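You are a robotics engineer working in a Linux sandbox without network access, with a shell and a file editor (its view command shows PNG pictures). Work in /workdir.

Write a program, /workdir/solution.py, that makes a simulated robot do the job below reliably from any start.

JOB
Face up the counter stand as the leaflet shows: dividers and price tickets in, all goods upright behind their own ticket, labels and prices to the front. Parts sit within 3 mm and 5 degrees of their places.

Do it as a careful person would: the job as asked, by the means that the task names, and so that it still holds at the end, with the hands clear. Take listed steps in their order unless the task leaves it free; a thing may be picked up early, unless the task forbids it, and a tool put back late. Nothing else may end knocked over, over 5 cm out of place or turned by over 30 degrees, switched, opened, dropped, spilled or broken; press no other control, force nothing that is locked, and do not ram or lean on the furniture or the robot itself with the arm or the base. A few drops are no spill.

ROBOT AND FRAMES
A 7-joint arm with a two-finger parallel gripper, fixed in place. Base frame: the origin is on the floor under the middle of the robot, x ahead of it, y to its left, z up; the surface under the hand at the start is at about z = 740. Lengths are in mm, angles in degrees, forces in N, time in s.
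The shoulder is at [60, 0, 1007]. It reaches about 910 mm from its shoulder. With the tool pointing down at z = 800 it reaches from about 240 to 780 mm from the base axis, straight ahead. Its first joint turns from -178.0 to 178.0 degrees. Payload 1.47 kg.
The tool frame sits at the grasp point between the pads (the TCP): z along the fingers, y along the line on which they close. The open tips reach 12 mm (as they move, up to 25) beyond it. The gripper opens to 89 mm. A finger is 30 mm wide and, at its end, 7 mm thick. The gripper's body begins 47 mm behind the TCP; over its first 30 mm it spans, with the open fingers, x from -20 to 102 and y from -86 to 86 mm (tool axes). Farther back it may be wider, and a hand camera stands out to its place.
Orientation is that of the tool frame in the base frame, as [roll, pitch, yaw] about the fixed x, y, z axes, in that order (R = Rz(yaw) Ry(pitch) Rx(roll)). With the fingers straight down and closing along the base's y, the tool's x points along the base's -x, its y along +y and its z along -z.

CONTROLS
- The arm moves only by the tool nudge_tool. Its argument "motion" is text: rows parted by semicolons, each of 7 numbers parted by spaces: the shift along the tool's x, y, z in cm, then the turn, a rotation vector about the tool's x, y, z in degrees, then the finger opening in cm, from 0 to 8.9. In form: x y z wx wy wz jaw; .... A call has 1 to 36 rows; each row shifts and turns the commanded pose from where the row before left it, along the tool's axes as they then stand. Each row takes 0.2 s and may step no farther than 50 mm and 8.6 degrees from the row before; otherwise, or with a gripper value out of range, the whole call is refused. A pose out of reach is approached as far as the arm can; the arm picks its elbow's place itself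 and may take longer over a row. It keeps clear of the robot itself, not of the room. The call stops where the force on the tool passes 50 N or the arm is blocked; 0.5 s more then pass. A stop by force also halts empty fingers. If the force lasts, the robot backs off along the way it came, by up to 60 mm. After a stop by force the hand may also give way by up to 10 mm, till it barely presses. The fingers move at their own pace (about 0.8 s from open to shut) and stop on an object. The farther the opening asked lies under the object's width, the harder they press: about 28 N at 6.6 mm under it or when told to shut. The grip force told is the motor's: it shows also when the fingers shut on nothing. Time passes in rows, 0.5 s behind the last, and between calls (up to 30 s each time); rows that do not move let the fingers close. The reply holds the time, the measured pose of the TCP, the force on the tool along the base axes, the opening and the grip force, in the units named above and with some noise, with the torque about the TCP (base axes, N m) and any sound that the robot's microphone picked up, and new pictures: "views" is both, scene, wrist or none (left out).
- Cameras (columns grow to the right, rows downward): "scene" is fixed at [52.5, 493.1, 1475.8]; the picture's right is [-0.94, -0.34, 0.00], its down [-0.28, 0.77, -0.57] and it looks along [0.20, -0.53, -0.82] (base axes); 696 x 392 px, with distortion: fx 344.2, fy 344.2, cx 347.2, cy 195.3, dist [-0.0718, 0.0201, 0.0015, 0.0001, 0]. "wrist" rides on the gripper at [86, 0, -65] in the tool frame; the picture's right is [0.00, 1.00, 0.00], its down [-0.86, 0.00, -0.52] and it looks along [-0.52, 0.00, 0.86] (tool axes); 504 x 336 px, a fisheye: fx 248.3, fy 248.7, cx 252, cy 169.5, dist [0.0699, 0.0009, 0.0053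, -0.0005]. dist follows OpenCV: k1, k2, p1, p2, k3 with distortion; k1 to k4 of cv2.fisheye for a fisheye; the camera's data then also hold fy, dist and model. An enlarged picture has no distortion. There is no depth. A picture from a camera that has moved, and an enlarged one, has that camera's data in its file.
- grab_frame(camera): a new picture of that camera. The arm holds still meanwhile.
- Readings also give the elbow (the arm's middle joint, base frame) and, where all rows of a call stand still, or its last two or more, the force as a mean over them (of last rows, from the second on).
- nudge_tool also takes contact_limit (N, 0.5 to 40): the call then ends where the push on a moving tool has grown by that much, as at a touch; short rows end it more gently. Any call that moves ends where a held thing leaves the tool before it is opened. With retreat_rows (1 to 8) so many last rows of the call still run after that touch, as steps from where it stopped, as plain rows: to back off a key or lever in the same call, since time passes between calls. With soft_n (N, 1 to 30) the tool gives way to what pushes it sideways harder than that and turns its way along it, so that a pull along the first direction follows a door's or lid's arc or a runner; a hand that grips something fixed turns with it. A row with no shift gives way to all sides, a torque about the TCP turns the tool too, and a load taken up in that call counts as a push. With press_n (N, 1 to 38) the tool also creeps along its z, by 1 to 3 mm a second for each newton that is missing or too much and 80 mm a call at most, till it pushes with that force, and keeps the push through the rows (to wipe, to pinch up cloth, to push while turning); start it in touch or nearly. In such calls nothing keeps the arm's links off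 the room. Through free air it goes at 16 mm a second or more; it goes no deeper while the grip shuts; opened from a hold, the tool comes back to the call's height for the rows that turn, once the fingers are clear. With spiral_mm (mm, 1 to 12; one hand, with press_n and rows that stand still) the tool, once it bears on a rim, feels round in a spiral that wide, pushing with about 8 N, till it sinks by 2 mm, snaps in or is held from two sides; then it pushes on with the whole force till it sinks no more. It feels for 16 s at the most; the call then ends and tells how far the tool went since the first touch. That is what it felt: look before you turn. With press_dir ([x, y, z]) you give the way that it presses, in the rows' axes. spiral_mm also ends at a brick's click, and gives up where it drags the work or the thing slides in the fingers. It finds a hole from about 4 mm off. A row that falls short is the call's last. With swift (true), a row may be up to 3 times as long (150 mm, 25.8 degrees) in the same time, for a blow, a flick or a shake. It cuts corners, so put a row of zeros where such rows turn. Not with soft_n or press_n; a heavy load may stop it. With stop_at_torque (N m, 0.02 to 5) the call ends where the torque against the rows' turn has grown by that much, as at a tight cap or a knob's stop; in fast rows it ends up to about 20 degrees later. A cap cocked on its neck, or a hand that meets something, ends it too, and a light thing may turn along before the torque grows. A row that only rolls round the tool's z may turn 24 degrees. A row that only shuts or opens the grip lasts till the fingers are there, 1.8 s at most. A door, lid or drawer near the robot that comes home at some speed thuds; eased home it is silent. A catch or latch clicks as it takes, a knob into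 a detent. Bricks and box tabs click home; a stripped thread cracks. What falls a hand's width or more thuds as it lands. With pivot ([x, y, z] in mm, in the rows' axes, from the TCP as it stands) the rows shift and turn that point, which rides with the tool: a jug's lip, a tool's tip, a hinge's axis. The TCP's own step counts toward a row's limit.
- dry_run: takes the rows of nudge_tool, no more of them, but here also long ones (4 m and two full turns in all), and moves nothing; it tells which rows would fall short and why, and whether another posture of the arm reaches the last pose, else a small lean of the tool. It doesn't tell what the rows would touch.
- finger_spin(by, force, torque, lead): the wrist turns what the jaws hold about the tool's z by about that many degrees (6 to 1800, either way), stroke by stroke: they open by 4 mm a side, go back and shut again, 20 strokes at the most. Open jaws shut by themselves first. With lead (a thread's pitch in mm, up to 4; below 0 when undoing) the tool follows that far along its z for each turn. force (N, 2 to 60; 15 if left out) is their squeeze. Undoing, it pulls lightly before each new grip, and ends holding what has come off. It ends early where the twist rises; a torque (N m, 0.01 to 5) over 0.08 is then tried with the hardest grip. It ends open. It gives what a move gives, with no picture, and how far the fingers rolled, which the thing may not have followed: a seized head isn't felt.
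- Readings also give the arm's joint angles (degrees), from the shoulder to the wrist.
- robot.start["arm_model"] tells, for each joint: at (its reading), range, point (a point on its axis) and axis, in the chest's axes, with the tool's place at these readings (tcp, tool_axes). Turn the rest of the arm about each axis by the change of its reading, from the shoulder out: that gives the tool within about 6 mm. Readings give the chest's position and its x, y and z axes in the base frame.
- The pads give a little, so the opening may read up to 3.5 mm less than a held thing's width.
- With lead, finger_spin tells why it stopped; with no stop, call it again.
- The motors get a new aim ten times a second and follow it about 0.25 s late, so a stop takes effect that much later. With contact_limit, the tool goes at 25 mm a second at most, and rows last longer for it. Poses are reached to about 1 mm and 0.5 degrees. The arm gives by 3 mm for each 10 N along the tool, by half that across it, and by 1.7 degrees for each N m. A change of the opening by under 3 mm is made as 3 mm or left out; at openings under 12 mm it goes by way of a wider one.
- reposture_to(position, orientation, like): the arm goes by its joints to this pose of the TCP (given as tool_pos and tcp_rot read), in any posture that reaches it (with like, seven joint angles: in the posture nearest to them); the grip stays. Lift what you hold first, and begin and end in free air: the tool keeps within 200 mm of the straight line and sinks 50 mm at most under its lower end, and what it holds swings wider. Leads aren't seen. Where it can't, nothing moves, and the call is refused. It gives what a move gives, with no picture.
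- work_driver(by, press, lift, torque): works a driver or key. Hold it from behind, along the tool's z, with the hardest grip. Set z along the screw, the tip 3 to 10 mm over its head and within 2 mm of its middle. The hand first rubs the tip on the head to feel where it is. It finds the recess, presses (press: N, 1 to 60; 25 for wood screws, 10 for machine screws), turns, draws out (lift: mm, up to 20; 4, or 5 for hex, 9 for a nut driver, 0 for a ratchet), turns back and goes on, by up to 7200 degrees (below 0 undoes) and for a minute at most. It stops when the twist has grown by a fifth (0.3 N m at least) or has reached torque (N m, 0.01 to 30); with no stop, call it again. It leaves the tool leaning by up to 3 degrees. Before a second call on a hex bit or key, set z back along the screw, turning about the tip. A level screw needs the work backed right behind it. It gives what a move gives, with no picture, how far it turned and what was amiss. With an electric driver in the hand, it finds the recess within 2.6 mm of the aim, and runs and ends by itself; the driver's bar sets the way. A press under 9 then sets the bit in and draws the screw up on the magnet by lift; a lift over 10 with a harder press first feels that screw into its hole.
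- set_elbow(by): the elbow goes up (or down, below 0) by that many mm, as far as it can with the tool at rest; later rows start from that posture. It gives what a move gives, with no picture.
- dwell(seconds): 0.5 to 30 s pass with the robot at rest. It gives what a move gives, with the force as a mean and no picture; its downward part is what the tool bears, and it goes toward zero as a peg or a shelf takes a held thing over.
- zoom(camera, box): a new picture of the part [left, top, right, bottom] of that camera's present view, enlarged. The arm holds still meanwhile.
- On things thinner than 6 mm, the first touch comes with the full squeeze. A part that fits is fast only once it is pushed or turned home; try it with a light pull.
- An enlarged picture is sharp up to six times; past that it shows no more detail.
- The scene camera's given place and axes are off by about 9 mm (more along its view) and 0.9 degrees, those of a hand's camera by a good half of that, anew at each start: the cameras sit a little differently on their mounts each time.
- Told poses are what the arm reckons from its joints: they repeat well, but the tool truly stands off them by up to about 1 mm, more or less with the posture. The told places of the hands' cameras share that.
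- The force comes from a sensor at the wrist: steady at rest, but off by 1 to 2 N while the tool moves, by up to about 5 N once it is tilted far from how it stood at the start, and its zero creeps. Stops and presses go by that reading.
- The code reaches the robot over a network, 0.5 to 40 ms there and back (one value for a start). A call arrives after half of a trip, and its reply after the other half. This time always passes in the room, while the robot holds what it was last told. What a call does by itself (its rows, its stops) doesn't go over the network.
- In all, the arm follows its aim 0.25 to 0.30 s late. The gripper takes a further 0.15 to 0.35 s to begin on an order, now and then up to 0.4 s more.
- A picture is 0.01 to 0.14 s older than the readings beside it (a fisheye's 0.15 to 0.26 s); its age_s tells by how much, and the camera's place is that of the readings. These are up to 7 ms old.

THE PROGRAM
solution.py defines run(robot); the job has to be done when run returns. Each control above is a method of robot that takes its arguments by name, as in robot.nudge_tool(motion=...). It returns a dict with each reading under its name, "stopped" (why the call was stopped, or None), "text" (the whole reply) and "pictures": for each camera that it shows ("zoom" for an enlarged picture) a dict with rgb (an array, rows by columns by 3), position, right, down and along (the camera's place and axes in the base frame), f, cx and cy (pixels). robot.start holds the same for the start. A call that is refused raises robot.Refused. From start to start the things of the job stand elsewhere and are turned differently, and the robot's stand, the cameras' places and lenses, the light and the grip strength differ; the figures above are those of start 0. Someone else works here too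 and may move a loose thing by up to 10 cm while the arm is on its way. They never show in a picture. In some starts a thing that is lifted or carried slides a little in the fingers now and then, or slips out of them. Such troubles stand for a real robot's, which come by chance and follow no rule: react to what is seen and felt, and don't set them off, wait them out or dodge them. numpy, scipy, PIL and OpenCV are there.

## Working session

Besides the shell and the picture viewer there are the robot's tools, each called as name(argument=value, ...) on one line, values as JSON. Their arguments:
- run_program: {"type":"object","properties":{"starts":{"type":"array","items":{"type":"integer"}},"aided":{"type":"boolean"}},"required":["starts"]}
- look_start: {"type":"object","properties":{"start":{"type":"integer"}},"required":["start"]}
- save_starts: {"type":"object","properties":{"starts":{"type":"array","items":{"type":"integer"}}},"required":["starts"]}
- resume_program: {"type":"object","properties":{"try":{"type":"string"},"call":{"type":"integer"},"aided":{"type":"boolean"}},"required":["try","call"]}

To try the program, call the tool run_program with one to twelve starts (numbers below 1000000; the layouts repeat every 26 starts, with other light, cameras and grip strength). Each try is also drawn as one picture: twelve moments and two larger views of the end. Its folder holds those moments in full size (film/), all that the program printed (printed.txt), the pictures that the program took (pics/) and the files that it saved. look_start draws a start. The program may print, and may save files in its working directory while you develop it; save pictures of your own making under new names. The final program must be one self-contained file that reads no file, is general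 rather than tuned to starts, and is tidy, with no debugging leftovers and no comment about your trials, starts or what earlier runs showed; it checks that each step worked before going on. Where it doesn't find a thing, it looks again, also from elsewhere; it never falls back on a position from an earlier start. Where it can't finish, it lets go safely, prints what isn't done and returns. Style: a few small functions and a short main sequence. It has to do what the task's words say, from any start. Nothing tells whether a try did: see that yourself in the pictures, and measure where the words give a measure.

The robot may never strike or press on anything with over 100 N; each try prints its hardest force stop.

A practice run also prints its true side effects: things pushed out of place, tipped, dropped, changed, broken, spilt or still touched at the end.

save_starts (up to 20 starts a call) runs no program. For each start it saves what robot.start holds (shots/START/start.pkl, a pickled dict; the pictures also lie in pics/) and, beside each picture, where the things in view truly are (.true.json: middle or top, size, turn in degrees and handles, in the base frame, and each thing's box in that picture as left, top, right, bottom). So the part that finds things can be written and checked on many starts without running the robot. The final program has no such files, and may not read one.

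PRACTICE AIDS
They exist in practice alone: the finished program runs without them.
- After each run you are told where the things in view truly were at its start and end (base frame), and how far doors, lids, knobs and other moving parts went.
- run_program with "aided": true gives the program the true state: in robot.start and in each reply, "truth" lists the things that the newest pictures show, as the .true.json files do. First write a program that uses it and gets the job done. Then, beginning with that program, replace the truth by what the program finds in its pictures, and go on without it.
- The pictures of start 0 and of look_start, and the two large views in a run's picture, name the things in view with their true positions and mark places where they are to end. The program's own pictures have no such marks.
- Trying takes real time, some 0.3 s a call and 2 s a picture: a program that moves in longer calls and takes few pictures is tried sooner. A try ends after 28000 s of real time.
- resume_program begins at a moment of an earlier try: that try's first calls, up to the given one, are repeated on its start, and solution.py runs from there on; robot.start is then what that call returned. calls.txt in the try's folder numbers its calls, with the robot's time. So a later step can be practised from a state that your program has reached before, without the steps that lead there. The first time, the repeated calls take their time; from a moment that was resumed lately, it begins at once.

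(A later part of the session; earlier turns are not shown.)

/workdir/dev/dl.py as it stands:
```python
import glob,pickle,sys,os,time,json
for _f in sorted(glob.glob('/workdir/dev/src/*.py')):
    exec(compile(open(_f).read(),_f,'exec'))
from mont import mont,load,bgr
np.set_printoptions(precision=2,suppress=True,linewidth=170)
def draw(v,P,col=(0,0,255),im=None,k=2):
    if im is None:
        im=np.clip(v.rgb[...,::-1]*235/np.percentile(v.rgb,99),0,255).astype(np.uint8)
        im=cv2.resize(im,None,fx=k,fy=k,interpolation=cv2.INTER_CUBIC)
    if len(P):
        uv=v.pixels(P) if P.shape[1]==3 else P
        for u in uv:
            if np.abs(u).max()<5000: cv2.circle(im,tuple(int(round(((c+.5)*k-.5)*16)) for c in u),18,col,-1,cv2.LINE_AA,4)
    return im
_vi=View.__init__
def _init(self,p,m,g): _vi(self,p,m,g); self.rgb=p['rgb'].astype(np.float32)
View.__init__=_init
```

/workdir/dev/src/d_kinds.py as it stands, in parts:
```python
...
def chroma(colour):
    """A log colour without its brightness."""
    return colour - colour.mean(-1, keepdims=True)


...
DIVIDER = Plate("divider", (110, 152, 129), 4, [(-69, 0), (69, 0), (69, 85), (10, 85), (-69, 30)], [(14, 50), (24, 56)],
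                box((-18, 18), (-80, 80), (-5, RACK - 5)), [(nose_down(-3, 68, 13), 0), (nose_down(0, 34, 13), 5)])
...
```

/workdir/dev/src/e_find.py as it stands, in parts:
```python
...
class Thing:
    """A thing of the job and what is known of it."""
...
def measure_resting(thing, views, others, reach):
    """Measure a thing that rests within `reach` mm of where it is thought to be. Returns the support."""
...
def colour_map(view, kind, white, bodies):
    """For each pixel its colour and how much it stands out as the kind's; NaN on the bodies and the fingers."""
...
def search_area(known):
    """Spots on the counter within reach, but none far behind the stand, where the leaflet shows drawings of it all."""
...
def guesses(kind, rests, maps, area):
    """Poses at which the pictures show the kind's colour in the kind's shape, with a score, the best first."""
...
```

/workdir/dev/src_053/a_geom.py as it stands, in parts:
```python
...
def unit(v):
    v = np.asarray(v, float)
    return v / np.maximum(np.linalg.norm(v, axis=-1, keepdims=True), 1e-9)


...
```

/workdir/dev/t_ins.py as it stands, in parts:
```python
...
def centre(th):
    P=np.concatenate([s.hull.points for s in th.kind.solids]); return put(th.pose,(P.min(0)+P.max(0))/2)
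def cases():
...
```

```bash
cd /workdir/dev; cat src/f_move.py src/g_survey.py src/i_job.py
```

```text
# ---------------------------------------------------------------- moving among the things

CLUTTER = 150.0  # Things that are no part of the job are taken to be no higher than this above the counter.


def raised(pose, height):
    return frame(height * Z) @ pose


class Counter:
    """What is known of the things on the counter, and safe moves among them."""

    def __init__(self, robot):
        self.arm = Arm(robot)
        self.things = []
        self.stand = Thing(STAND, frame(TABLE * Z))
        self.home = None
        self.white = np.zeros(3)
        self.in_hand = None
        self.spots = []
        self.column = frame(self.arm.kinematics.shoulder * (1, 1, 0)), [lathe([(112, TABLE), (112, 1130)])]
        self.racks = []
        self.platform = []
        self.setbacks = 0
        self.chance = np.random.default_rng(0)

    @property
    def held(self):
        return next((thing for thing in self.things if thing.held), None)

    @property
    def ceiling(self):
        """The height above the counter over which the way is free, also when something has been moved."""
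        return max([CLUTTER] + [thing.corners(0)[:, 2].max() - TABLE for thing in self.things if thing.place])

    def whims(self, count):
        """Random costs that grow with the setbacks, so that a new try differs from those that failed."""
        return 1.5 * np.clip(self.setbacks - 1, 0, 4) * self.chance.random(count)

    def distance(self, place):
        return np.linalg.norm((put(self.stand.pose, place.pose[:3, 3]) - self.arm.kinematics.shoulder)[:2])

    def before_stand(self, distance):
        """A point just over the counter, so far from the stand toward the robot."""
        middle = self.stand.pose[:3, 3]
        return middle + distance * toward(heading(self.arm.kinematics.shoulder - middle)) + 30 * Z

    def of_kind(self, kind):
        return [thing for thing in self.things if thing.kind is kind]

    def set_stand(self, pose):
        """Take the stand, with all that is in it, to be at this pose."""
        for thing in self.things:
            if thing.place and not thing.held:
                thing.pose = pose @ inverse(self.stand.pose) @ thing.pose
        self.stand.pose = pose

    def bodies(self, *apart_from):
        return [thing.body for thing in self.things if thing not in apart_from and not thing.held]

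    def load(self):
        """Points on the hand and on what it holds, in the tool's axes."""
        carried = [put(self.in_hand, solid.skin(10)) for solid in self.held.kind.solids] if self.held else []
        return np.concatenate([hand_points(self.arm.gap)] + carried)

    def room(self, tools, points, floor, *apart_from):
        """For each pose of the tool, the least distance of its points from the things, the robot and a floor."""
        points, bodies = put_each(np.asarray(tools), points), self.bodies(*apart_from) + self.racks + [self.column]
        return np.minimum(clearance(points, bodies), points[..., 2].min(1) - TABLE - floor)

    def hover(self, tool, least, floor=20):
        """The pose at least so far above this one at which the hand and its load are well clear."""
        poses = [raised(tool, height) for height in np.arange(least, 260, 10)]
        room = self.room(poses, self.load(), floor)
        return poses[np.minimum(room, 15).argmax()]

    def stations(self, joints):
        """Postures above this one, and drawn in toward the robot, that have everything over the clutter."""
        kinematics = self.arm.kinematics
        pose = kinematics.forward(joints[None])[0][0]
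        rise = max(0, TABLE + self.ceiling + 25 - put(pose, self.load())[:, 2].min())
        inward = -toward(heading(pose[:3, 3] - kinematics.shoulder))
        shifts = [(rise + up) * Z + back * inward for back in (0, 50, 110) for up in (0, 50, 100)]
        postures, usable = kinematics.solve([frame(shift) @ pose for shift in shifts], joints)
        usable[0] |= rise == 0
        return sorted(zip(np.linalg.norm(shifts, axis=1)[usable], map(tuple, postures[usable])))

    def leg_room(self, start, end, floor):
        path = np.linspace(start, end, 3 + int(np.abs(np.subtract(end, start)) @ (4, 4, 2, 3, 2, 2, 1) / 10))
        tools, elbow = self.arm.kinematics.forward(path)[0], self.arm.kinematics.elbow_room(path)
        return min(*self.room(tools, self.load()[::2], floor), *elbow[elbow < elbow[0]])

    def route(self, goal):
        """Postures that lead up, over everything and down to a posture."""
        start = self.arm.joints
        ends = [[(length, via) for length, via in self.stations(end)
                 if self.leg_room(end, via, 0) > min(6, self.leg_room(end, end, 0) - 2)] for end in (start, goal)]
        pairs = sorted(itertools.product(*ends), key=lambda pair: pair[0][0] + pair[1][0])
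        low = [(first, second) for (_, first), (_, second) in pairs]
        high = [(first, tall(first), tall(second), second) for first, second in low[:9]]
        for needed, way in itertools.product((14, 5), high + low if self.setbacks % 4 == 3 else low + high):
            if all(self.leg_room(a, b, self.ceiling - 14) > needed for a, b in itertools.pairwise(way)):
                return np.array([*way, goal])
        raise Trouble("no clear way")

    def travel(self, goal):
        """Take the tool to a pose in free air."""
        arm = self.arm
        distance, angle = apart(arm.pose, goal)
        joints, usable = arm.kinematics.solve(goal, arm.joints)
        if (distance < 120 and angle < 25 and usable[0] and strain(joints)[0] < strain(arm.joints[None])[0] + 1
                and self.leg_room(arm.joints, joints[0], 0) > min(6, self.leg_room(arm.joints, arm.joints, 0) - 2)):
            arm.glide(goal, stride=12 if self.held else 25)
            return arm.check()
        joints, usable = arm.kinematics.solve(goal)
        if not usable[0]:
            raise Trouble("a pose is out of reach")
        route = self.route(joints[0])
        if self.held:
            arm.glide(arm.kinematics.forward(route[:1])[0][0], stride=10)
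            arm.check()
        for posture, following in itertools.pairwise(route[bool(self.held):]):
            if min(np.abs(posture - arm.joints).max(), np.abs(posture - following).max()) > 0.5:
                arm.swing(posture)
        arm.swing(route[-1])
        arm.send([])

    def go_and_look(self, target, side, distance, lean=0, subject=None):
        """Take the camera to where it sees a point from about this side, and the subject hidden the least."""
        options = grid(range(-180, 180, 15), (-35, -20, -8, 5, 18, 30), (0, 50))
        poses = np.array([look_pose(target, side + way, tilt, distance + more) for way, tilt, more in options])
        joints, usable = self.arm.kinematics.solve(poses)
        cost = np.abs(options - (0, lean, 0)) @ (1 / 20, 1 / 15, 1 / 30) + strain(joints) + self.whims(len(poses))
        cost[np.abs(options[:, 0]) > 75] += 6
        cost[~usable | (self.room(poses, self.load()[::3], CLUTTER - 10) < 25)] = np.inf
        if not np.isfinite(cost).any():
            raise Trouble("no place to look from")
        best = np.argsort(cost)[:min(60, np.isfinite(cost).sum())]
        if subject:
            cost[best] -= [14 * subject.shown(put(pose, CAMERA[:3, 3]), self.bodies(subject)) for pose in poses[best]]
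        self.travel(poses[best[cost[best].argmin()]])
# ---------------------------------------------------------------- the first look round

def white_of(views):
    """Roughly the colour that white has in these pictures, leaving out the gripper at their lower rim."""
    pixels = np.concatenate([view.log[:-40].reshape(-1, 3) for view in views])
    least = pixels.min(1)
    return chroma(np.median(pixels[least >= np.percentile(least, 95)], 0))


def white_on_stand(stand, views):
    """The colour that white has on the counter, going by the cream steps of the empty stand."""
    steps = put(stand.pose, grid(LANES, (20, 35, 50), [54]))
    colours = np.concatenate([sample(view.log, view.pixels(steps)) for view in views])
    return chroma(np.median(colours, 0) - np.log([232, 231, 225]))


def sweep(counter, bearings):
    """Pictures of the counter from high up, at these bearings from the robot."""
    kinematics, views = counter.arm.kinematics, []
    above = kinematics.shoulder * (1, 1, 0) + (TABLE + 330) * Z
    poses = np.array([hand_pose(above + 340 * toward(bearing), bearing, -47) for bearing in bearings])
    for pose in poses[kinematics.solve(poses)[1]]:
        counter.travel(pose)
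        views.append(counter.arm.snap())
    return views


def look_round(counter, middle, radius, sides, distance=340):
    """Pictures of a patch of the counter from several sides; side 0 is the one away from the robot."""
    views = []
    for side in sides:
        counter.go_and_look(middle, heading(middle - counter.arm.kinematics.shoulder) + side, distance, 5)
        views.append(counter.arm.snap(middle + radius * toward(np.arange(0, 360, 30))))
    return views


def calibrate(counter):
    """Learn how the camera sits on the hand by looking at the stand from all round. Returns the pictures."""
    arm, stand = counter.arm, counter.stand
    views, seen = [], []
    for side, lean in ((180, -20), (75, 0), (25, 12), (-25, -20), (-75, 0)):
        counter.go_and_look(stand.middle, heading(-stand.pose[:3, 1]) + side, 290, lean)
        views.append(arm.snap(stand.corners(5)))
        alone = Thing(STAND, stand.pose)
        if fit(alone, views[-1:], [], stand.pose, (24, 24, 10, 1, 1, 4)) < SEEN:
            raise Trouble("the stand is not where it was seen")
        seen.append(alone.pose)

    def poses_for(state):
        return [view.camera @ inverse(view.camera @ small(state[6:])) @ stand.pose @ small(state[:6]) for view in views]

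    def misfit(state):
        steps = [step_between(a, b) * (1, 1, 0.5, 2, 2, 2) for a, b in zip(seen, poses_for(state))]
        return np.r_[np.ravel(steps), state * (0, 0, 0.5, 9, 9, 0, 0.05, 0.05, 0.05, 0.3, 0.3, 0.3)]

    rough = optimize.least_squares(misfit, np.zeros(12), loss="soft_l1").x
    fine, support = align(functools.partial(edges_in_sight, stand, []), views,
                          lambda state: poses_for(rough + state), (5, 5, 1, 0.1, 0.1, 1, 5, 5, 5, 1, 1, 1), 2)
    if support < 0.75:
        raise Trouble("the pictures of the stand do not agree")
    stand.pose = stand.pose @ small((rough + fine)[:6])
    arm.mount = arm.mount @ small((rough + fine)[6:])
    return views


def find_stand(counter, views, check):
    """Set the stand where the pictures best show it and a check bears it out. Returns what the check returns."""
    last = counter.stand.pose
    for _, seen in best_first(pair for view in views for pair in find(STAND, [view], counter.white, [], 18))[:5]:
        counter.set_stand(flat(*seen.pose[:2, 3], last[2, 3], heading(seen.pose[:3, 0])))
        with contextlib.suppress(Trouble):
            return check(counter)
    counter.set_stand(last)
    raise Lost(counter.stand)


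def add_things(counter, kinds, views, rests=None):
    """Add as many things of these kinds as the job takes, as far as the pictures show them."""
    for kind in kinds:
        for _ in range(sum(place.kind is kind for place in PLACES)):
            found = find(kind, views, counter.white, counter.things, rests=rests)
            counter.things += [thing for _, thing in found[:1]]


def survey(counter):
    """Find the stand, learn the camera's place, and find all that is to go in. Returns the things."""
    wide = sweep(counter, np.linspace(-15, 84, 4 + counter.setbacks))
    counter.white, counter.things = white_of(wide), [counter.stand]
    try:
        near = find_stand(counter, wide, calibrate)
    except Lost as lost:
        raise Trouble("the stand was not found") from lost
    for view in wide + near:
        view.camera = view.told @ counter.arm.mount
    counter.white, counter.home = white_on_stand(counter.stand, near), counter.stand.pose
    close = look_round(counter, counter.before_stand(85), 190, (-140, 140, 0))
    add_things(counter, GOODS[::-1] + [DIVIDER], wide + close)
    add_things(counter, TICKETS, near + close, Plate.rests)
    counter.racks = [(thing.pose, [thing.kind.bed]) for thing in counter.things if isinstance(thing.kind, Plate)]
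    counter.platform = [np.mean([put(thing.pose, (RACK - 5) * Z) for thing in counter.of_kind(DIVIDER)],0)]
    return counter.things
# ---------------------------------------------------------------- the job

def look_at_stand(counter):
    stand = counter.stand
    counter.go_and_look(stand.middle, heading(-stand.pose[:3, 1]), 300)
    measure_stand(counter, counter.arm.snap(stand.corners(20)), 15)


def search_stand(counter):
    """Find the stand again after it has been moved."""
    if counter.held and isinstance(counter.held.kind, Good) and not counter.held.taken_from[1]:
        put_back(counter)
    for thing in counter.things:
        if thing.place and isinstance(thing.kind, Good):
            thing.views = []
    with contextlib.suppress(Lost):
        return look_at_stand(counter)
    with contextlib.suppress(Lost):
        return find_stand(counter, look_round(counter, counter.stand.middle, 230, (180, 130, -130)), look_at_stand)
    return find_stand(counter, sweep(counter, (-20, 5, 35, 65, 95)), look_at_stand)


def draw_stand_in(counter):
    """Slide the stand by a side wall to where it was first seen, turned a little toward the robot."""
    arm, stand, home = counter.arm, counter.stand, counter.home
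    bearing = heading(home[:3, 3] - arm.kinematics.shoulder)
    away = np.clip(wrap(heading(home[:3, 1]) - bearing), -26, 26)
    goal = frame(1.5 * away * toward(bearing + 90)) @ home @ turn(Z, -away)
    costs = np.sum([awkwardness(counter, stand, pose, STAND.grips) for pose in (stand.pose, goal)], 0)
    costs += [grip.cost for grip in STAND.grips]
    distance, angle = apart(stand.pose, goal)
    if np.isinf(costs.min()) or distance < 15 and angle < 5:
        raise Trouble("the stand cannot be brought nearer")
    grip = STAND.grips[costs.argmin()]
    arm.set_jaw(grip.width + SLACK)
    counter.travel(counter.hover(stand.pose @ grip.pose, 70))
    measure_stand(counter, arm.snap(stand.corners(0)))
    if lower(arm, stand.pose @ grip.pose, 5) > 1:
        raise Trouble("the fingers met something at the stand")
    arm.set_jaw(0)
    arm.glide(goal @ grip.pose, stride=4, contact_limit=30)
    arm.set_jaw(grip.width + SLACK)
    slid = arm.pose @ inverse(grip.pose)
    counter.set_stand(flat(*slid[:2, 3], home[2, 3], heading(slid[:3, 0])))
    rise(counter)
    look_at_stand(counter)


def wider_looks(counter, near):
    """Sets of pictures: from round a point, then from round the stand, then of the whole counter."""
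    yield look_round(counter, near * (1, 1, 0) + (TABLE + 30) * Z, 190, (0, 130, -130))
    yield look_round(counter, counter.before_stand(120), 230, (60, 180, -60))
    yield sweep(counter, (-20, 5, 35, 65, 95))


def search(counter, kind, near):
    """Find a thing that has been moved, dropped or overlooked. What seems to be one is checked from close by."""
    counter.arm.set_jaw(OPEN)
    wrong = []
    for views in wider_looks(counter, near):
        found = best_first(pair for some in [views] + [[view] for view in views]
                           for pair in find(kind, some, counter.white, counter.things))
        new = (thing for _, thing in found if all(np.linalg.norm(thing.middle - spot) > 15 for spot in wrong))
        for thing in itertools.islice(new, 4):
            wrong.append(thing.middle)
            thing.disturbed = True
            with contextlib.suppress(Trouble):
                inspect(counter, thing)
                counter.things.append(thing)
                return
    raise Missing(f"no {kind.name} was found")


def sits(counter, thing, place, leeway):
    """Whether a thing is within so many mm of a place. It cannot sit too low, so that is put down to the measuring."""
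    middle = frame(thing.kind.middle)
    x, y, z, *turned = step_between(counter.stand.pose @ place.pose @ middle, thing.pose @ middle)
    return np.linalg.norm((x, y, max(z, 0))) < leeway and np.linalg.norm(turned) < 1.55 * leeway


def choose(counter, place):
    """The thing for a place: the one that is there, else the nearest, and an upright one before one that lies."""
    goal = put(counter.stand.pose, place.pose[:3, 3])

    def trouble_with(thing):
        distance = np.linalg.norm(thing.middle - goal)
        return thing.place is None, distance > 40, distance / 100 + 4 * (not thing.upright) + counter.whims(1)[0]

    if not any(thing.place in (None, place) for thing in counter.of_kind(place.kind)):
        search(counter, place.kind, goal)
    return min((thing for thing in counter.of_kind(place.kind) if thing.place in (None, place)), key=trouble_with)


def recover(counter, trouble):
    """Get the hand clear, and look for what has gone missing."""
    lost = getattr(trouble, "thing", None)
    counter.setbacks += trouble is not None
    if counter.held:
        feel_hold(counter)
    rise(counter)
    if isinstance(trouble, TooFar):
        draw_stand_in(counter)
    elif lost is counter.stand:
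        search_stand(counter)
    elif lost in counter.things:
        counter.things.remove(lost)
        search(counter, lost.kind, lost.middle)


def fill(counter, place):
    """Bring a thing of the right kind to a place and see that it sits there. Tells whether it does."""
    trouble, move, misses, counter.setbacks, leeway = None, None, 0, 0, 2.1
    for _ in range(14):
        try:
            recover(counter, trouble)
            trouble = None
            if counter.held and (move is None or misses > 3):
                put_back(counter)
            if not counter.held:
                thing = choose(counter, place)
                inspect(counter, thing)
                if sits(counter, thing, place, leeway):
                    thing.place = place
                    return True
                leeway = min(leeway + 0.2 * bool(thing.place), 2.5)
                move, misses = plan(counter, thing, place), 0
                take(counter, thing, move)
            leave(counter, move, misses)
        except Trouble as new:
            print(f"{place.name}: {new}")
            trouble, misses = new, misses + 1
            if isinstance(new, Missing):
                break
    return False


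def fill_in_order(counter, places):
    """Fill places step by step, the farthest first. Those that fail are tried again before the next step."""
    places = sorted(places, key=lambda place: (place.rank, -counter.distance(place)))
    for _, step in itertools.groupby(places, key=lambda place: int(place.rank)):
        for place in [place for place in step if not fill(counter, place)]:
            fill(counter, place)
    if counter.held:
        attempt(put_back, counter)


def look_over(counter):
    """Look at the whole stand from two sides, and closely at what seems amiss. Returns the places that are filled."""
    stand, views = counter.stand, []
    counter.arm.set_jaw(OPEN)
    for side in (20, -20):
        counter.go_and_look(stand.middle, heading(-stand.pose[:3, 1]) + side, 290)
        views.append(counter.arm.snap(np.r_[stand.corners(0), raised(stand.pose, 200)[None, :3, 3]]))
        measure_stand(counter, views[-1])
    placed = [thing for thing in counter.things if thing.place]
    for thing, seen in zip(placed, map(copy.copy, placed)):
        support = measure_resting(seen, views, counter.bodies(thing), 3)
        if support < SEEN - 0.1 or not sits(counter, seen, thing.place, 2.7):
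            inspect(counter, thing)
    return [thing.place for thing in placed if sits(counter, thing, thing.place, 2.6)]


def attempt(step, counter):
    """Run a step till it goes through, recovering from each trouble. Returns what it returns, or else None."""
    trouble, counter.setbacks = None, 0
    for _ in range(5):
        try:
            recover(counter, trouble)
            return step(counter)
        except Trouble as new:
            print(new)
            trouble = new


def run(robot):
    counter, undone = Counter(robot), PLACES
    for _ in range(3 if attempt(survey, counter) else 0):
        fill_in_order(counter, undone)
        seen = attempt(look_over, counter) or []
        undone = [place for place in PLACES if place not in seen]
        if not undone:
            break
    print("Not done: " + ", ".join(place.name for place in undone) if undone else "The stand is faced up.")
```

```bash
cd /workdir/dev; cat src/h_hand.py; cat t_ins.py; cat xr.py; cat xu.py; cat mk.sh
```

```text
# ---------------------------------------------------------------- close looks

def measure(counter, thing, view, reach):
    """Measure a resting thing in a new picture, along with the last ones if it has not moved. Tells if it is there."""
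    before, others = thing.pose, counter.bodies(thing)
    if measure_resting(thing, [view], others, reach) < SEEN:
        thing.pose = before
        return False
    unmoved = apart(before, thing.pose)[0] < (16 if thing.unsure else 8)
    earlier = [old for old in thing.views if old is not view and unmoved]
    thing.views = earlier[-1:] + [view]
    if len(thing.views) > 1:
        thing.pose = before
        measure_resting(thing, thing.views, others, 4)
    return True


def measure_stand(counter, view, reach=8):
    """Measure the stand in a picture, by its own edges and by those of the things that have been seen in it."""
    stand, carried = counter.stand, [counter.held.body] if counter.held else []
    edges = edges_in_sight(stand, counter.bodies(stand) + carried, view, stand.pose)
    rows = [edges[clearance(put(stand.pose, edges[:, None, :3]), counter.bodies(stand)) > 1.2]]
    for thing in counter.things:
        if thing.place and thing.views:
            edges = edges_in_sight(thing, counter.bodies(thing) + carried, view, thing.pose)
            rows.append(moved(inverse(stand.pose) @ thing.pose, edges[::3 if isinstance(thing.kind, Good) else 1]))
    edges, spread = np.concatenate(rows), (reach, reach, 0.01, 0.01, 0.01, reach / 3)
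    pose, support = best_pose(lambda *_: edges, stand.pose, [view], stand.pose, spread)
    if support < SEEN - 0.1:
        raise Lost(stand)
    counter.set_stand(pose)


def measure_held(counter, view, lifted):
    """Measure how the held thing sits in the fingers. Once it is lifted, it may have slid down."""
    thing, tool, others = counter.held, counter.arm.pose, counter.bodies()
    axes = flat(*put(tool, (tip_reach(view.gap) - 9) * Z), heading(tool[:3, 1]) - 90)
    thing.pose = tool @ counter.in_hand
    if lifted:
        slide(thing, view, others, axes)
    along, down = (0.5, 1) if lifted else (2, 0.3)
    fit(thing, [view], others, axes, (along, 1, down, 1, 0.5, 4 if isinstance(thing.kind, Good) else 0.5))
    counter.in_hand = inverse(tool) @ thing.pose


def sides_to_look_from(counter, thing):
    bearing = heading(thing.middle - counter.arm.kinematics.shoulder)
    if thing.place:
        front = heading(-counter.stand.pose[:3, 1])
        nearer = np.copysign(1, wrap(bearing + 180 - front))
        return front + nearer * np.array((60, -60, 35, -35) if thing.kind is DIVIDER else (0, 25, -25, 0))
    if isinstance(thing.kind, Plate) and not thing.lying:
        sides = (50, -130, 130, -50) if thing.kind is DIVIDER else (20, 170, -40, 140)
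        return heading(thing.pose[:3, 0]) + np.array(sides)
    return bearing + np.array((0, 150, -100, 70))


def inspect(counter, thing):
    """Look closely at a thing till its place and the way that it faces are known."""
    thing.faced, thing.views, misses = False, [], 0
    for side in sides_to_look_from(counter, thing):
        counter.go_and_look(thing.middle, side, 230, 15, thing)
        if thing.place:
            measure_stand(counter, counter.arm.snap(counter.stand.corners(0)))
        view = counter.arm.snap(thing.corners(15))
        if measure(counter, thing, view, 8):
            if thing.unsure and len(thing.views) < 2:
                continue
            for seen in thing.views if thing.unsure else [view]:
                read_print(thing, seen, counter.bodies(thing))
            plain = thing.kind is DIVIDER or thing.unsure and thing.lying
            if thing.faced and measure(counter, thing, view, 2) or plain:
                return
        elif (misses := misses + 1) == 2:
            break
    if thing.disturbed or isinstance(thing.kind, Good):
        raise Lost(thing)
    thing.disturbed = True
    inspect(counter, thing)


# ---------------------------------------------------------------- choosing a grip

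Move = collections.namedtuple("Move", "grip width place goal")
SLACK = 12  # The fingers open so much wider than what they take or leave.
OVER_STAND = 120  # A thing is kept above this height till the stand has been seen below it.


def points_down(grip, pose=frame()):
    """Whether a grip on a thing at this pose comes from above."""
    return (pose @ grip.pose)[2, 2] < -0.55


def awkwardness(counter, thing, poses, grips, height=70):
    """The cost of coming down from a height on the thing, at each pose with its grip; infinite where it cannot be."""
    kinematics = counter.arm.kinematics
    tools, widths = poses @ np.array([grip.pose for grip in grips]), np.array([grip.width for grip in grips])
    costs = np.where(tools[:, 2, 2] < -0.55, 0.0, np.inf)
    if np.isfinite(costs).any():
        above, clear = kinematics.solve(raised(tools[costs == 0], height))
        joints, usable = kinematics.solve(tools[costs == 0], above)
        costs[costs == 0] = np.where(usable & clear, np.maximum(strain(joints), strain(above)), np.inf)
    known = spatial.ConvexHull(np.concatenate([other.corners(25)[:, :2] for other in counter.things]
                                              + [[kinematics.shoulder[:2]]])).equations
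    for width in set(widths[np.isfinite(costs)]):
        some, points = np.isfinite(costs) & (widths == width), hand_points(round(width + SLACK))
        lowest = 9 * any(width == grip.width for grip in thing.kind.edge_grips)
        room = np.min([counter.room(raised(tools[some], up), points, 5, thing) for up in (lowest, 20, 45)], 0)
        points = put_each(tools[some], points[::5])
        astray = np.minimum((points[..., :2] @ known[:, :2].T + known[:, 2]).max(2), TABLE + CLUTTER - points[..., 2])
        costs[some] += np.where(room > 1.5, np.maximum(8 - room, 0) / 1.5 + np.maximum(astray.max(1), 0) / 6, np.inf)
    return costs


def free_spots(counter, thing):
    """Where goods have stood, or for a ticket the top of the dividers' rack, unless other things are there."""
    spots = counter.platform[:1] if isinstance(thing.kind, Ticket) else []
    if isinstance(thing.kind, Good):
        spots = counter.spots + [thing.pose[:3, 3]] * bool(thing.upright and not thing.place)
    return [spot for spot in spots if clearance(np.array([[spot + 30 * Z]]), counter.bodies(thing))[0] > 35]


def handier_poses(counter, thing):
    """Poses in which a thing can be laid down, with the same side up, and then be stood up with ease."""
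    same_side_up = min(thing.kind.turns, key=lambda turned: turned[0, :3] @ thing.pose[2, :3])
    lying = thing.kind.rests[1] @ frame(-thing.kind.middle) @ same_side_up
    spots = free_spots(counter, thing) + [np.r_[thing.middle[:2], TABLE + 3]] * isinstance(thing.kind, Good)
    poses = np.array([flat(*spot + shift, yaw) @ lying for yaw in range(0, 360, 20) for spot in spots
                      for shift in grid((-25, 0, 25), (-25, 0, 25), [0])])
    skin = np.concatenate([solid.skin(12) for solid in thing.kind.solids])
    poses = poses[clearance(put_each(poses, skin), counter.bodies(thing)) > 12]
    grip = min(filter(points_down, thing.grips), key=lambda grip: (lying @ grip.pose)[2, 2])
    costs = awkwardness(counter, thing, poses, [grip] * len(poses))
    return poses[np.argsort(costs)[:min(40, (costs < 6).sum())]]


def stopovers(counter, thing, taking, goals):
    """The easiest moves of a thing to these poses, given the cost of taking it with each grip."""
    grips = thing.grips
    fitting = [k for k in np.argsort(taking)[:np.isfinite(taking).sum()] for goal in goals[:1]
               if points_down(grips[k], goal)]
    options = list(itertools.product(fitting[:6], goals))
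    if options:
        costs = awkwardness(counter, thing, np.array([goal for _, goal in options]), [grips[k] for k, _ in options])
        costs += [taking[k] for k, _ in options]
        for k, goal in (options[index] for index in np.argsort(costs)[:min(12, np.isfinite(costs).sum())]):
            yield Move(grips[k].pose, grips[k].width, None, goal)


def plan(counter, thing, place):
    """The easiest move of a thing to its place, or else to a free spot from which it can be moved on."""
    grips, spots = thing.grips, free_spots(counter, thing)
    taking = awkwardness(counter, thing, thing.pose, grips) + [grip.cost for grip in grips] + counter.whims(len(grips))
    goal, height = counter.stand.pose @ place.pose, OVER_STAND + 40 - place.pose[2, 3]
    leaving = awkwardness(counter, thing, goal, grips, height)
    if thing.kind is DIVIDER:
        leaving = np.maximum(leaving, awkwardness(counter, thing, goal @ DIVIDER.way_in[-1][0], grips, height))
    if not np.isfinite(leaving).any() and counter.distance(place) > 720:
        raise TooFar("the place is out of reach")
    best = np.argmin(taking + leaving)
    if np.isfinite(taking + leaving)[best] and (thing.upright or not spots):
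        return Move(grips[best].pose, grips[best].width, place, None)
    if spots or isinstance(thing.kind, Good):
        standing = [flat(*spot, yaw) for spot in spots for yaw in range(0, 360, 20)]
        for move in stopovers(counter, thing, taking, standing):
            if np.isfinite(awkwardness(counter, thing, move.goal, grips) + leaving).any():
                return move
        for move in stopovers(counter, thing, taking, [] if thing.upright else handier_poses(counter, thing)):
            return move
    raise Lost(thing) if thing.unsure else Trouble(f"no grip takes the {thing.kind.name} to its place")


# ---------------------------------------------------------------- taking and leaving

def lower(arm, tool, limit):
    """Go over a pose and down to it, the last bit slowly. Returns how far above it a touch stopped the tool."""
    height = arm.pose[2, 3] - tool[2, 3]
    if height < 8 or arm.glide(raised(tool, height), raised(tool, 6), stride=5, contact_limit=limit):
        arm.glide(tool, stride=1.5, contact_limit=limit)
    return arm.pose[2, 3] - tool[2, 3] if arm.reading["stopped"] else 0.0


def touch_down(arm, depth):
    """Unless something has been touched already, go on down slowly, so far at the most. Tells if there is a touch."""
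    return arm.reading["stopped"] or not arm.glide(raised(arm.pose, -depth), stride=1.5, contact_limit=5)


def rise(counter):
    """Go straight up till the hand and its load are clear."""
    clear = counter.hover(counter.arm.pose, 0)
    if apart(clear, counter.arm.pose)[0] > 1:
        counter.arm.glide(clear, stride=12)


def take(counter, thing, move):
    arm = counter.arm
    arm.set_jaw(move.width + SLACK)
    counter.travel(counter.hover(thing.pose @ move.grip, 35))
    if not measure(counter, thing, arm.snap(thing.corners(12)), 5):
        raise Trouble(f"the {thing.kind.name} is not seen under the hand")
    if lower(arm, thing.pose @ move.grip, 5) > 1:
        raise Trouble(f"the fingers met something at the {thing.kind.name}")
    arm.set_jaw(0)
    if isinstance(thing.kind, Good) and thing.upright and not thing.place:
        counter.spots.append(thing.pose[:3, 3])
    off_centre = step_between(arm.pose, thing.pose @ move.grip) * (1, 0, 1, 0, 1, 0)
    counter.in_hand = small(off_centre) @ inverse(move.grip)
    thing.held, thing.views, thing.taken_from = True, [], (thing.pose, thing.place)
    thing.place = None
    check_hold(counter, lifted=False)
    at_first = counter.in_hand
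    if arm.glide(raised(arm.pose, 25), stride=5):
        rise(counter)
    check_hold(counter)
    if apart(at_first, counter.in_hand)[0] > 10:
        put_back(counter)
        raise Trouble(f"the {thing.kind.name} slid too far in the fingers")


def feel_hold(counter):
    """Make sure that the fingers do not shut on nothing."""
    arm, thing = counter.arm, counter.held
    if arm.reading["stopped"]:
        arm.set_jaw(0)
    thing.pose = arm.pose @ counter.in_hand
    if arm.reading["finger_gap"] < 1.5:
        thing.held, thing.disturbed = False, True
        shift = (thing.pose - thing.taken_from[0])[:3, 3]
        if np.linalg.norm(shift[:2]) > 40 or shift[2] > 80 and isinstance(thing.kind, Good):
            raise Lost(thing)
        thing.pose, thing.place = thing.taken_from
        raise Trouble(f"the {thing.kind.name} slipped out")


def check_hold(counter, extra=(), lifted=True):
    """Measure the held thing in a picture that also shows some more points, and return the picture."""
    feel_hold(counter)
    view = counter.arm.snap(np.concatenate([counter.held.corners(10), *extra]))
    measure_held(counter, view, lifted)
    return view


def leave(counter, move, misses):
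    """Set the held thing down at the move's place or goal, looking before each leg of the way in.

    A plate that keeps missing its slot is aimed a little to either side."""
    arm, thing = counter.arm, counter.held
    aside = frame(isinstance(thing.kind, Plate) * (0, 0, 0.9, -0.9)[misses % 4] * X)

    def goal():
        return counter.stand.pose @ move.place.pose if move.place else move.goal

    def tool(offset):
        level = flat(*goal()[:3, 3], heading(goal()[:3, 0]))
        return level @ aside @ offset @ inverse(level) @ goal() @ inverse(counter.in_hand)

    counter.travel(counter.hover(tool(thing.kind.way_in[0][0]), 0, OVER_STAND if move.place else 20))
    for leg, (offset, short) in enumerate(thing.kind.way_in):
        view = check_hold(counter, [put(goal(), grid((-70, 70), (-70, 70), [0]))])
        if move.place:
            with contextlib.suppress(Lost if leg else ()):
                measure_stand(counter, view, 5)
        if lower(arm, tool(offset), 7) > short:
            raise Trouble(f"the {thing.kind.name} met something on its way in")
    if thing.kind is DIVIDER:
        arm.glide(tool(nose_down(0.3, 5, 1.5)), stride=2, contact_limit=7)
    if (isinstance(thing.kind, Good) or not move.place) and not touch_down(arm, 15):
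        raise Trouble(f"the {thing.kind.name} found nothing to stand on")
    let_go(counter, goal(), move.place)


def let_go(counter, pose, place):
    thing = counter.held
    counter.arm.set_jaw(counter.arm.gap + SLACK - 2)
    thing.pose, thing.held, thing.place = pose, False, place
    rise(counter)


def put_back(counter):
    """Set the held thing down where it was taken from."""
    check_hold(counter)
    pose, place = counter.held.taken_from
    pose = counter.stand.pose @ place.pose if place else pose
    tool = pose @ inverse(counter.in_hand)
    if np.linalg.norm((tool - counter.arm.pose)[:2, 3]) > 15:
        counter.travel(counter.hover(tool, 30))
    lower(counter.arm, raised(tool, -2.5), 7)
    touch_down(counter.arm, 30)
    counter.held.disturbed = True
    let_go(counter, pose, place)
from dl import *
KN={k.name:k for k in [STAND,DIVIDER]+TICKETS+GOODS}
def centre(th):
    P=np.concatenate([s.hull.points for s in th.kind.solids]); return put(th.pose,(P.min(0)+P.max(0))/2)
def cases():
    for s in (260,261,265,266,267):
        L=load(52,s); V=lambda r:[View(L[i],L[0]['mount'],round(L[i]['gap'])) for i in r]
        for name,first,t,others in L[0]['drops']:
            t2=[u for u in L[first+6]['truth'] or [] if u['name']==t['name'] and np.linalg.norm(np.subtract(u['centre'],t['centre']))<15]
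            yield f'{s}/{first}',KN[name],V(range(first,first+3)),V(range(first+3,first+7)),(t2 or [t])[0],[Thing(KN[n],p) for n,p in others],L[0]['white']
    for s,k,ws,ps in ((262,1,(69,70,71),(73,74,75,76)),(263,0,(42,43,44),(47,52,53,54))):
        L=load(51,s); V=lambda r:[View(L[i],L[0]['mount'],round(L[i]['gap'])) for i in r]; t=next(t for t in L[ps[0]]['truth'] if TICKETS[k].name[:4] in t['name'] and 'ticket' in t['name'])
        yield str(s),TICKETS[k],V(ws),V(ps),t,[Thing(KN[x[0]],x[1]) for x in L[ps[0]]['calls'][0]['things'] if x[0]!=TICKETS[k].name],L[0]['white']
class C(Counter):
    def __init__(s,things): s.things=things; s.stand=things[0]
def tilt(th): return np.degrees(np.arccos(min(1,th.pose[2,2])))
if __name__=='__main__':
  out=[]
  for tag,kind,W,V,t,known,white in cases():
    found = best_first(pair for some in [W] + [[view] for view in W] for pair in find(kind, some, white, known))
    out.append((tag,[(m,th.pose) for m,th in found]))
    print(tag,kind.name[:7],t['centre'],t['yaw'],t['tilt'],' | '.join(f'{m:.2f} d{np.linalg.norm(centre(th)-t["centre"]):.0f}' for m,th in found[:6]),flush=True)
  pickle.dump(out,open('found.pkl','wb'))
# restores the state of a logged moment (development only)
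KN={k.name:k for k in [STAND,DIVIDER]+TICKETS+GOODS}
def restore(robot,path,i,start):
    L=pickle.load(open(path,'rb')); s=L[i]['calls'][-1]
    if 'pictures' not in robot.start or 'wrist' not in robot.start['pictures']: robot.start['pictures']=robot.grab_frame(camera='wrist')['pictures']
    c=Counter(robot); c.arm.mount=L[0]['mount']; c.in_hand=s['in_hand']
    c.arm.kinematics=Kinematics(L[0].get('start') or pickle.load(open(f'/workdir/shots/{start}/start.pkl','rb'))); c.white=L[0].get('white',c.white)
    c.spots=list(s.get('spots',[])); robot.log[0].update({k:L[0][k] for k in ('mount','white','start') if k in L[0]})
    for name,pose,faced,held,pl,_ in s['things']:
        t=Thing(KN[name],pose); t.faced,t.held,t.place=faced,held,PLACES[pl] if pl is not None else None; c.things.append(t)
    c.stand=c.things[0]; c.home=c.stand.pose
    for t,x in zip(c.things,s['things']): t.views=[c.arm.wide]*bool(x[5] and t.place)
    if c.held: c.arm.jaw=0; c.held.taken_from=s.get('taken_from')
    return c
_run=run
def run(robot):
    robot=Rec(robot); _R[0]=robot
    try:
        _run(robot)
        if robot.tr: print(_eval(robot.tr)); say(_eval(robot.tr))
    except Exception: print(traceback.format_exc()[-700:])
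    robot.save()
cd /workdir; cat dev/src/*.py dev/rec.py dev/spy.py dev/evf.py dev/xr.py dev/${1:-x9}.py > solution.py; python -m pyflakes solution.py 2>/dev/null | head; python -c "import ast;ast.parse(open('solution.py').read())"; date
```

```bash
cd /workdir/dev; export OMP_NUM_THREADS=1 OPENBLAS_NUM_THREADS=1; cat > t_fl.py <<'E'
from t_ins import *
for tag,kind,W,V,t,known,white in cases():
    if t['tilt']<60 or kind is DIVIDER: continue
    print(tag,kind.name,t['centre'],t['yaw'],t['tilt'],t.get('size'))
    for nm,views in [('all',W)]+[(str(i),[v]) for i,v in enumerate(W)]:
        alike = [thing.body for thing in known if unit(chroma(thing.kind.colour)) @ unit(chroma(kind.colour)) > 0.9]
        bodies = [thing.body for thing in known]
        maps = [(view, colour_map(view, kind, white, alike)) for view in views]
        out=[]
        for score, pose in itertools.islice(guesses(kind, kind.rests, maps, search_area(known)), 10):
            th=Thing(kind,pose); d0=np.linalg.norm(centre(th)-t['centre']); s=measure_resting(th,views,bodies,8)
            out.append(f"{'U' if th.upright else 'L'} sc{score:.2f} su{s:.2f} d{d0:.0f}>{np.linalg.norm(centre(th)-t['centre']):.0f}")
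        print('  ',nm,' | '.join(out))
E
timeout 550 python t_fl.py
```

```text
260/41 soy sauce ticket [383.0, 175.0, 766.0] -89.0 101 [52.0, 3.0, 38.0]
   all L sc0.59 su0.67 d8>2 | L sc0.55 su0.62 d7>3 | L sc0.40 su0.35 d8>9 | L sc0.39 su0.37 d8>6 | L sc0.37 su0.36 d27>30 | L sc0.37 su0.43 d28>23 | L sc0.36 su0.34 d12>5 | L sc0.35 su0.27 d14>13 | L sc0.35 su0.46 d14>11 | L sc0.33 su0.28 d26>24
   0 L sc0.64 su0.81 d31>29 | L sc0.64 su0.42 d10>8 | L sc0.64 su0.78 d29>29 | L sc0.63 su0.69 d8>7 | L sc0.50 su0.40 d28>28 | U sc0.49 su0.52 d26>26 | L sc0.47 su0.35 d9>8 | L sc0.46 su0.37 d26>29 | L sc0.45 su0.40 d8>9 | L sc0.43 su0.34 d10>10
   1 L sc0.37 su0.72 d26>26 | L sc0.36 su0.72 d27>26 | L sc0.34 su0.96 d8>8 | L sc0.33 su0.39 d31>32 | L sc0.33 su0.95 d7>8 | U sc0.31 su0.56 d20>24 | U sc0.31 su0.41 d210>209 | U sc0.29 su0.61 d19>22 | L sc0.28 su0.39 d27>27 | L sc0.28 su0.39 d10>14
   2 L sc0.42 su0.80 d7>9 | L sc0.40 su0.79 d8>9 | L sc0.40 su0.88 d27>28 | L sc0.39 su0.81 d29>29 | U sc0.34 su0.50 d201>185 | L sc0.32 su0.39 d10>9 | L sc0.31 su0.34 d28>29 | L sc0.30 su0.39 d28>29 | L sc0.29 su0.53 d30>27 | U sc0.28 su0.46 d181>185
260/64 sugar ticket [385.0, 55.0, 757.0] -84.0 90 [52.0, 3.0, 38.0]
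   all L sc0.61 su0.91 d7>2 | L sc0.60 su0.88 d8>2 | L sc0.58 su0.59 d174>175 | L sc0.57 su0.53 d159>160 | L sc0.56 su0.50 d165>168 | L sc0.55 su0.31 d8>8 | U sc0.54 su0.52 d9>8 | L sc0.54 su0.36 d7>2 | U sc0.54 su0.64 d228>228 | L sc0.54 su0.40 d140>139
   0 U sc0.60 su0.72 d239>239 | U sc0.55 su0.66 d207>207 | U sc0.53 su0.49 d138>139 | U sc0.53 su0.80 d186>187 | U sc0.52 su0.56 d187>184 | U sc0.52 su0.60 d258>259 | L sc0.52 su1.00 d8>3 | U sc0.51 su0.70 d235>233 | U sc0.51 su0.88 d9>9 | U sc0.51 su0.42 d163>159
   1 U sc0.55 su0.67 d24>21 | U sc0.53 su0.85 d310>312 | L sc0.52 su0.86 d22>18 | U sc0.50 su0.90 d151>153 | U sc0.48 su0.56 d26>28 | L sc0.48 su0.61 d318>319 | L sc0.48 su0.64 d343>344 | L sc0.48 su0.56 d312>319 | L sc0.48 su0.53 d345>347 | L sc0.47 su0.65 d188>183
   2 L sc0.56 su0.93 d21>19 | U sc0.55 su0.77 d115>115 | U sc0.55 su0.75 d138>138 | U sc0.53 su0.61 d21>19 | U sc0.51 su0.56 d119>118 | U sc0.51 su0.45 d109>112 | U sc0.51 su0.55 d21>21 | U sc0.51 su0.57 d112>109 | U sc0.50 su0.57 d179>184 | U sc0.49 su0.58 d199>197
261/52 vinegar ticket [380.0, 295.0, 741.0] -75.0 90 [52.0, 3.0, 38.0]
   all L sc0.76 su0.96 d5>1 | L sc0.69 su0.96 d4>1 | L sc0.61 su0.29 d5>5 | L sc0.56 su0.43 d2>9 | L sc0.54 su0.34 d20>19 | L sc0.51 su0.36 d20>18 | L sc0.50 su0.29 d22>19 | L sc0.50 su0.33 d8>6 | L sc0.48 su0.32 d25>25 | U sc0.45 su0.64 d120>126
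   0 L sc0.63 su0.92 d5>1 | L sc0.60 su0.80 d21>21 | L sc0.58 su0.93 d4>1 | U sc0.56 su0.67 d210>210 | L sc0.55 su0.82 d20>21 | L sc0.52 su0.42 d5>2 | L sc0.50 su0.49 d22>19 | U sc0.47 su0.45 d158>158 | L sc0.45 su0.37 d2>9 | U sc0.45 su0.88 d120>126
   1 L sc0.64 su0.96 d5>1 | L sc0.64 su0.82 d24>25 | L sc0.62 su0.83 d1>1 | L sc0.59 su0.71 d25>25 | L sc0.56 su0.63 d2>9 | U sc0.53 su0.42 d290>291 | L sc0.52 su0.62 d5>13 | L sc0.52 su0.53 d22>23 | U sc0.51 su0.48 d270>270 | U sc0.50 su0.44 d250>247
   2 L sc0.48 su1.00 d2>0 | U sc0.47 su0.66 d117>111 | U sc0.46 su0.85 d164>167 | L sc0.45 su0.73 d20>18 | U sc0.44 su0.66 d179>173 | U sc0.42 su0.69 d263>262 | U sc0.42 su0.72 d146>134 | U sc0.40 su0.60 d78>78 | U sc0.40 su0.58 d208>200 | L sc0.39 su1.00 d1>0
265/41 soy sauce ticket [185.0, 443.0, 780.0] 143.0 180 [52.0, 3.0, 38.0]
   all U sc0.59 su0.55 d16>16 | U sc0.39 su0.26 d24>23 | U sc0.33 su0.30 d27>28 | U sc0.32 su0.28 d24>23 | U sc0.30 su0.52 d18>17 | U sc0.29 su0.34 d34>34 | U sc0.29 su0.39 d18>24 | U sc0.28 su0.37 d27>20 | U sc0.25 su0.41 d22>21 | L sc0.25 su0.17 d22>21
   0 U sc0.54 su0.53 d16>20 | L sc0.53 su0.55 d46>48 | L sc0.48 su0.60 d29>29 | L sc0.46 su0.51 d52>48 | U sc0.44 su0.57 d17>21 | L sc0.41 su0.48 d30>32 | L sc0.40 su0.57 d51>46 | L sc0.40 su0.50 d52>53 | L sc0.39 su0.38 d36>35 | U sc0.38 su0.37 d27>21
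   1 U sc0.61 su0.80 d17>18 | U sc0.37 su0.28 d26>26 | U sc0.36 su0.47 d27>32 | U sc0.24 su0.54 d281>283 | U sc0.22 su0.58 d315>317 | L sc0.21 su0.56 d48>51 | L sc0.21 su0.48 d45>45 | L sc0.20 su0.52 d26>30 | U sc0.20 su0.90 d259>265 | L sc0.20 su0.50 d27>33
   2 U sc0.39 su0.85 d19>20 | U sc0.26 su0.85 d34>20 | U sc0.24 su0.84 d20>17 | U sc0.22 su0.46 d235>234 | U sc0.21 su0.52 d238>238 | U sc0.20 su0.57 d235>232 | U sc0.18 su0.46 d234>233 | U sc0.18 su0.63 d239>238 | U sc0.17 su0.37 d154>156 | U sc0.16 su0.91 d250>247
263 soy sauce ticket [283.0, 386.0, 741.0] 28.0 90 [52.0, 3.0, 38.0]
   all L sc0.34 su0.38 d11>9 | U sc0.33 su0.32 d33>32 | U sc0.32 su0.34 d26>25 | U sc0.32 su0.29 d31>29 | L sc0.32 su0.88 d10>1 | L sc0.31 su0.87 d11>1 | L sc0.31 su0.74 d10>0 | L sc0.31 su0.48 d22>14 | U sc0.30 su0.37 d25>25 | L sc0.29 su0.47 d11>10
   0 U sc0.28 su0.57 d26>26 | U sc0.28 su0.62 d27>27 | U sc0.26 su0.31 d44>45 | U sc0.24 su0.44 d40>40 | U sc0.23 su0.58 d48>42 | U sc0.23 su0.54 d50>52 | L sc0.22 su0.75 d10>1 | U sc0.22 su0.41 d35>37 | U sc0.22 su0.21 d31>30 | L sc0.21 su0.40 d19>19
   1 U sc0.50 su0.42 d30>30 | L sc0.38 su0.76 d7>1 | U sc0.36 su0.41 d52>54 | U sc0.36 su0.25 d31>32 | U sc0.35 su0.33 d25>23 | U sc0.35 su0.44 d24>24 | U sc0.35 su0.42 d41>47 | U sc0.35 su0.64 d47>40 | L sc0.34 su0.77 d26>21 | L sc0.33 su0.34 d20>21
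   2 U sc0.39 su0.38 d309>307 | U sc0.37 su0.48 d27>29 | U sc0.36 su0.56 d33>32 | U sc0.35 su0.45 d30>30 | U sc0.33 su0.31 d291>293 | U sc0.32 su0.47 d30>33 | U sc0.30 su0.41 d27>26 | U sc0.30 su0.27 d31>31 | L sc0.29 su0.41 d11>9 | U sc0.29 su0.74 d25>27
```

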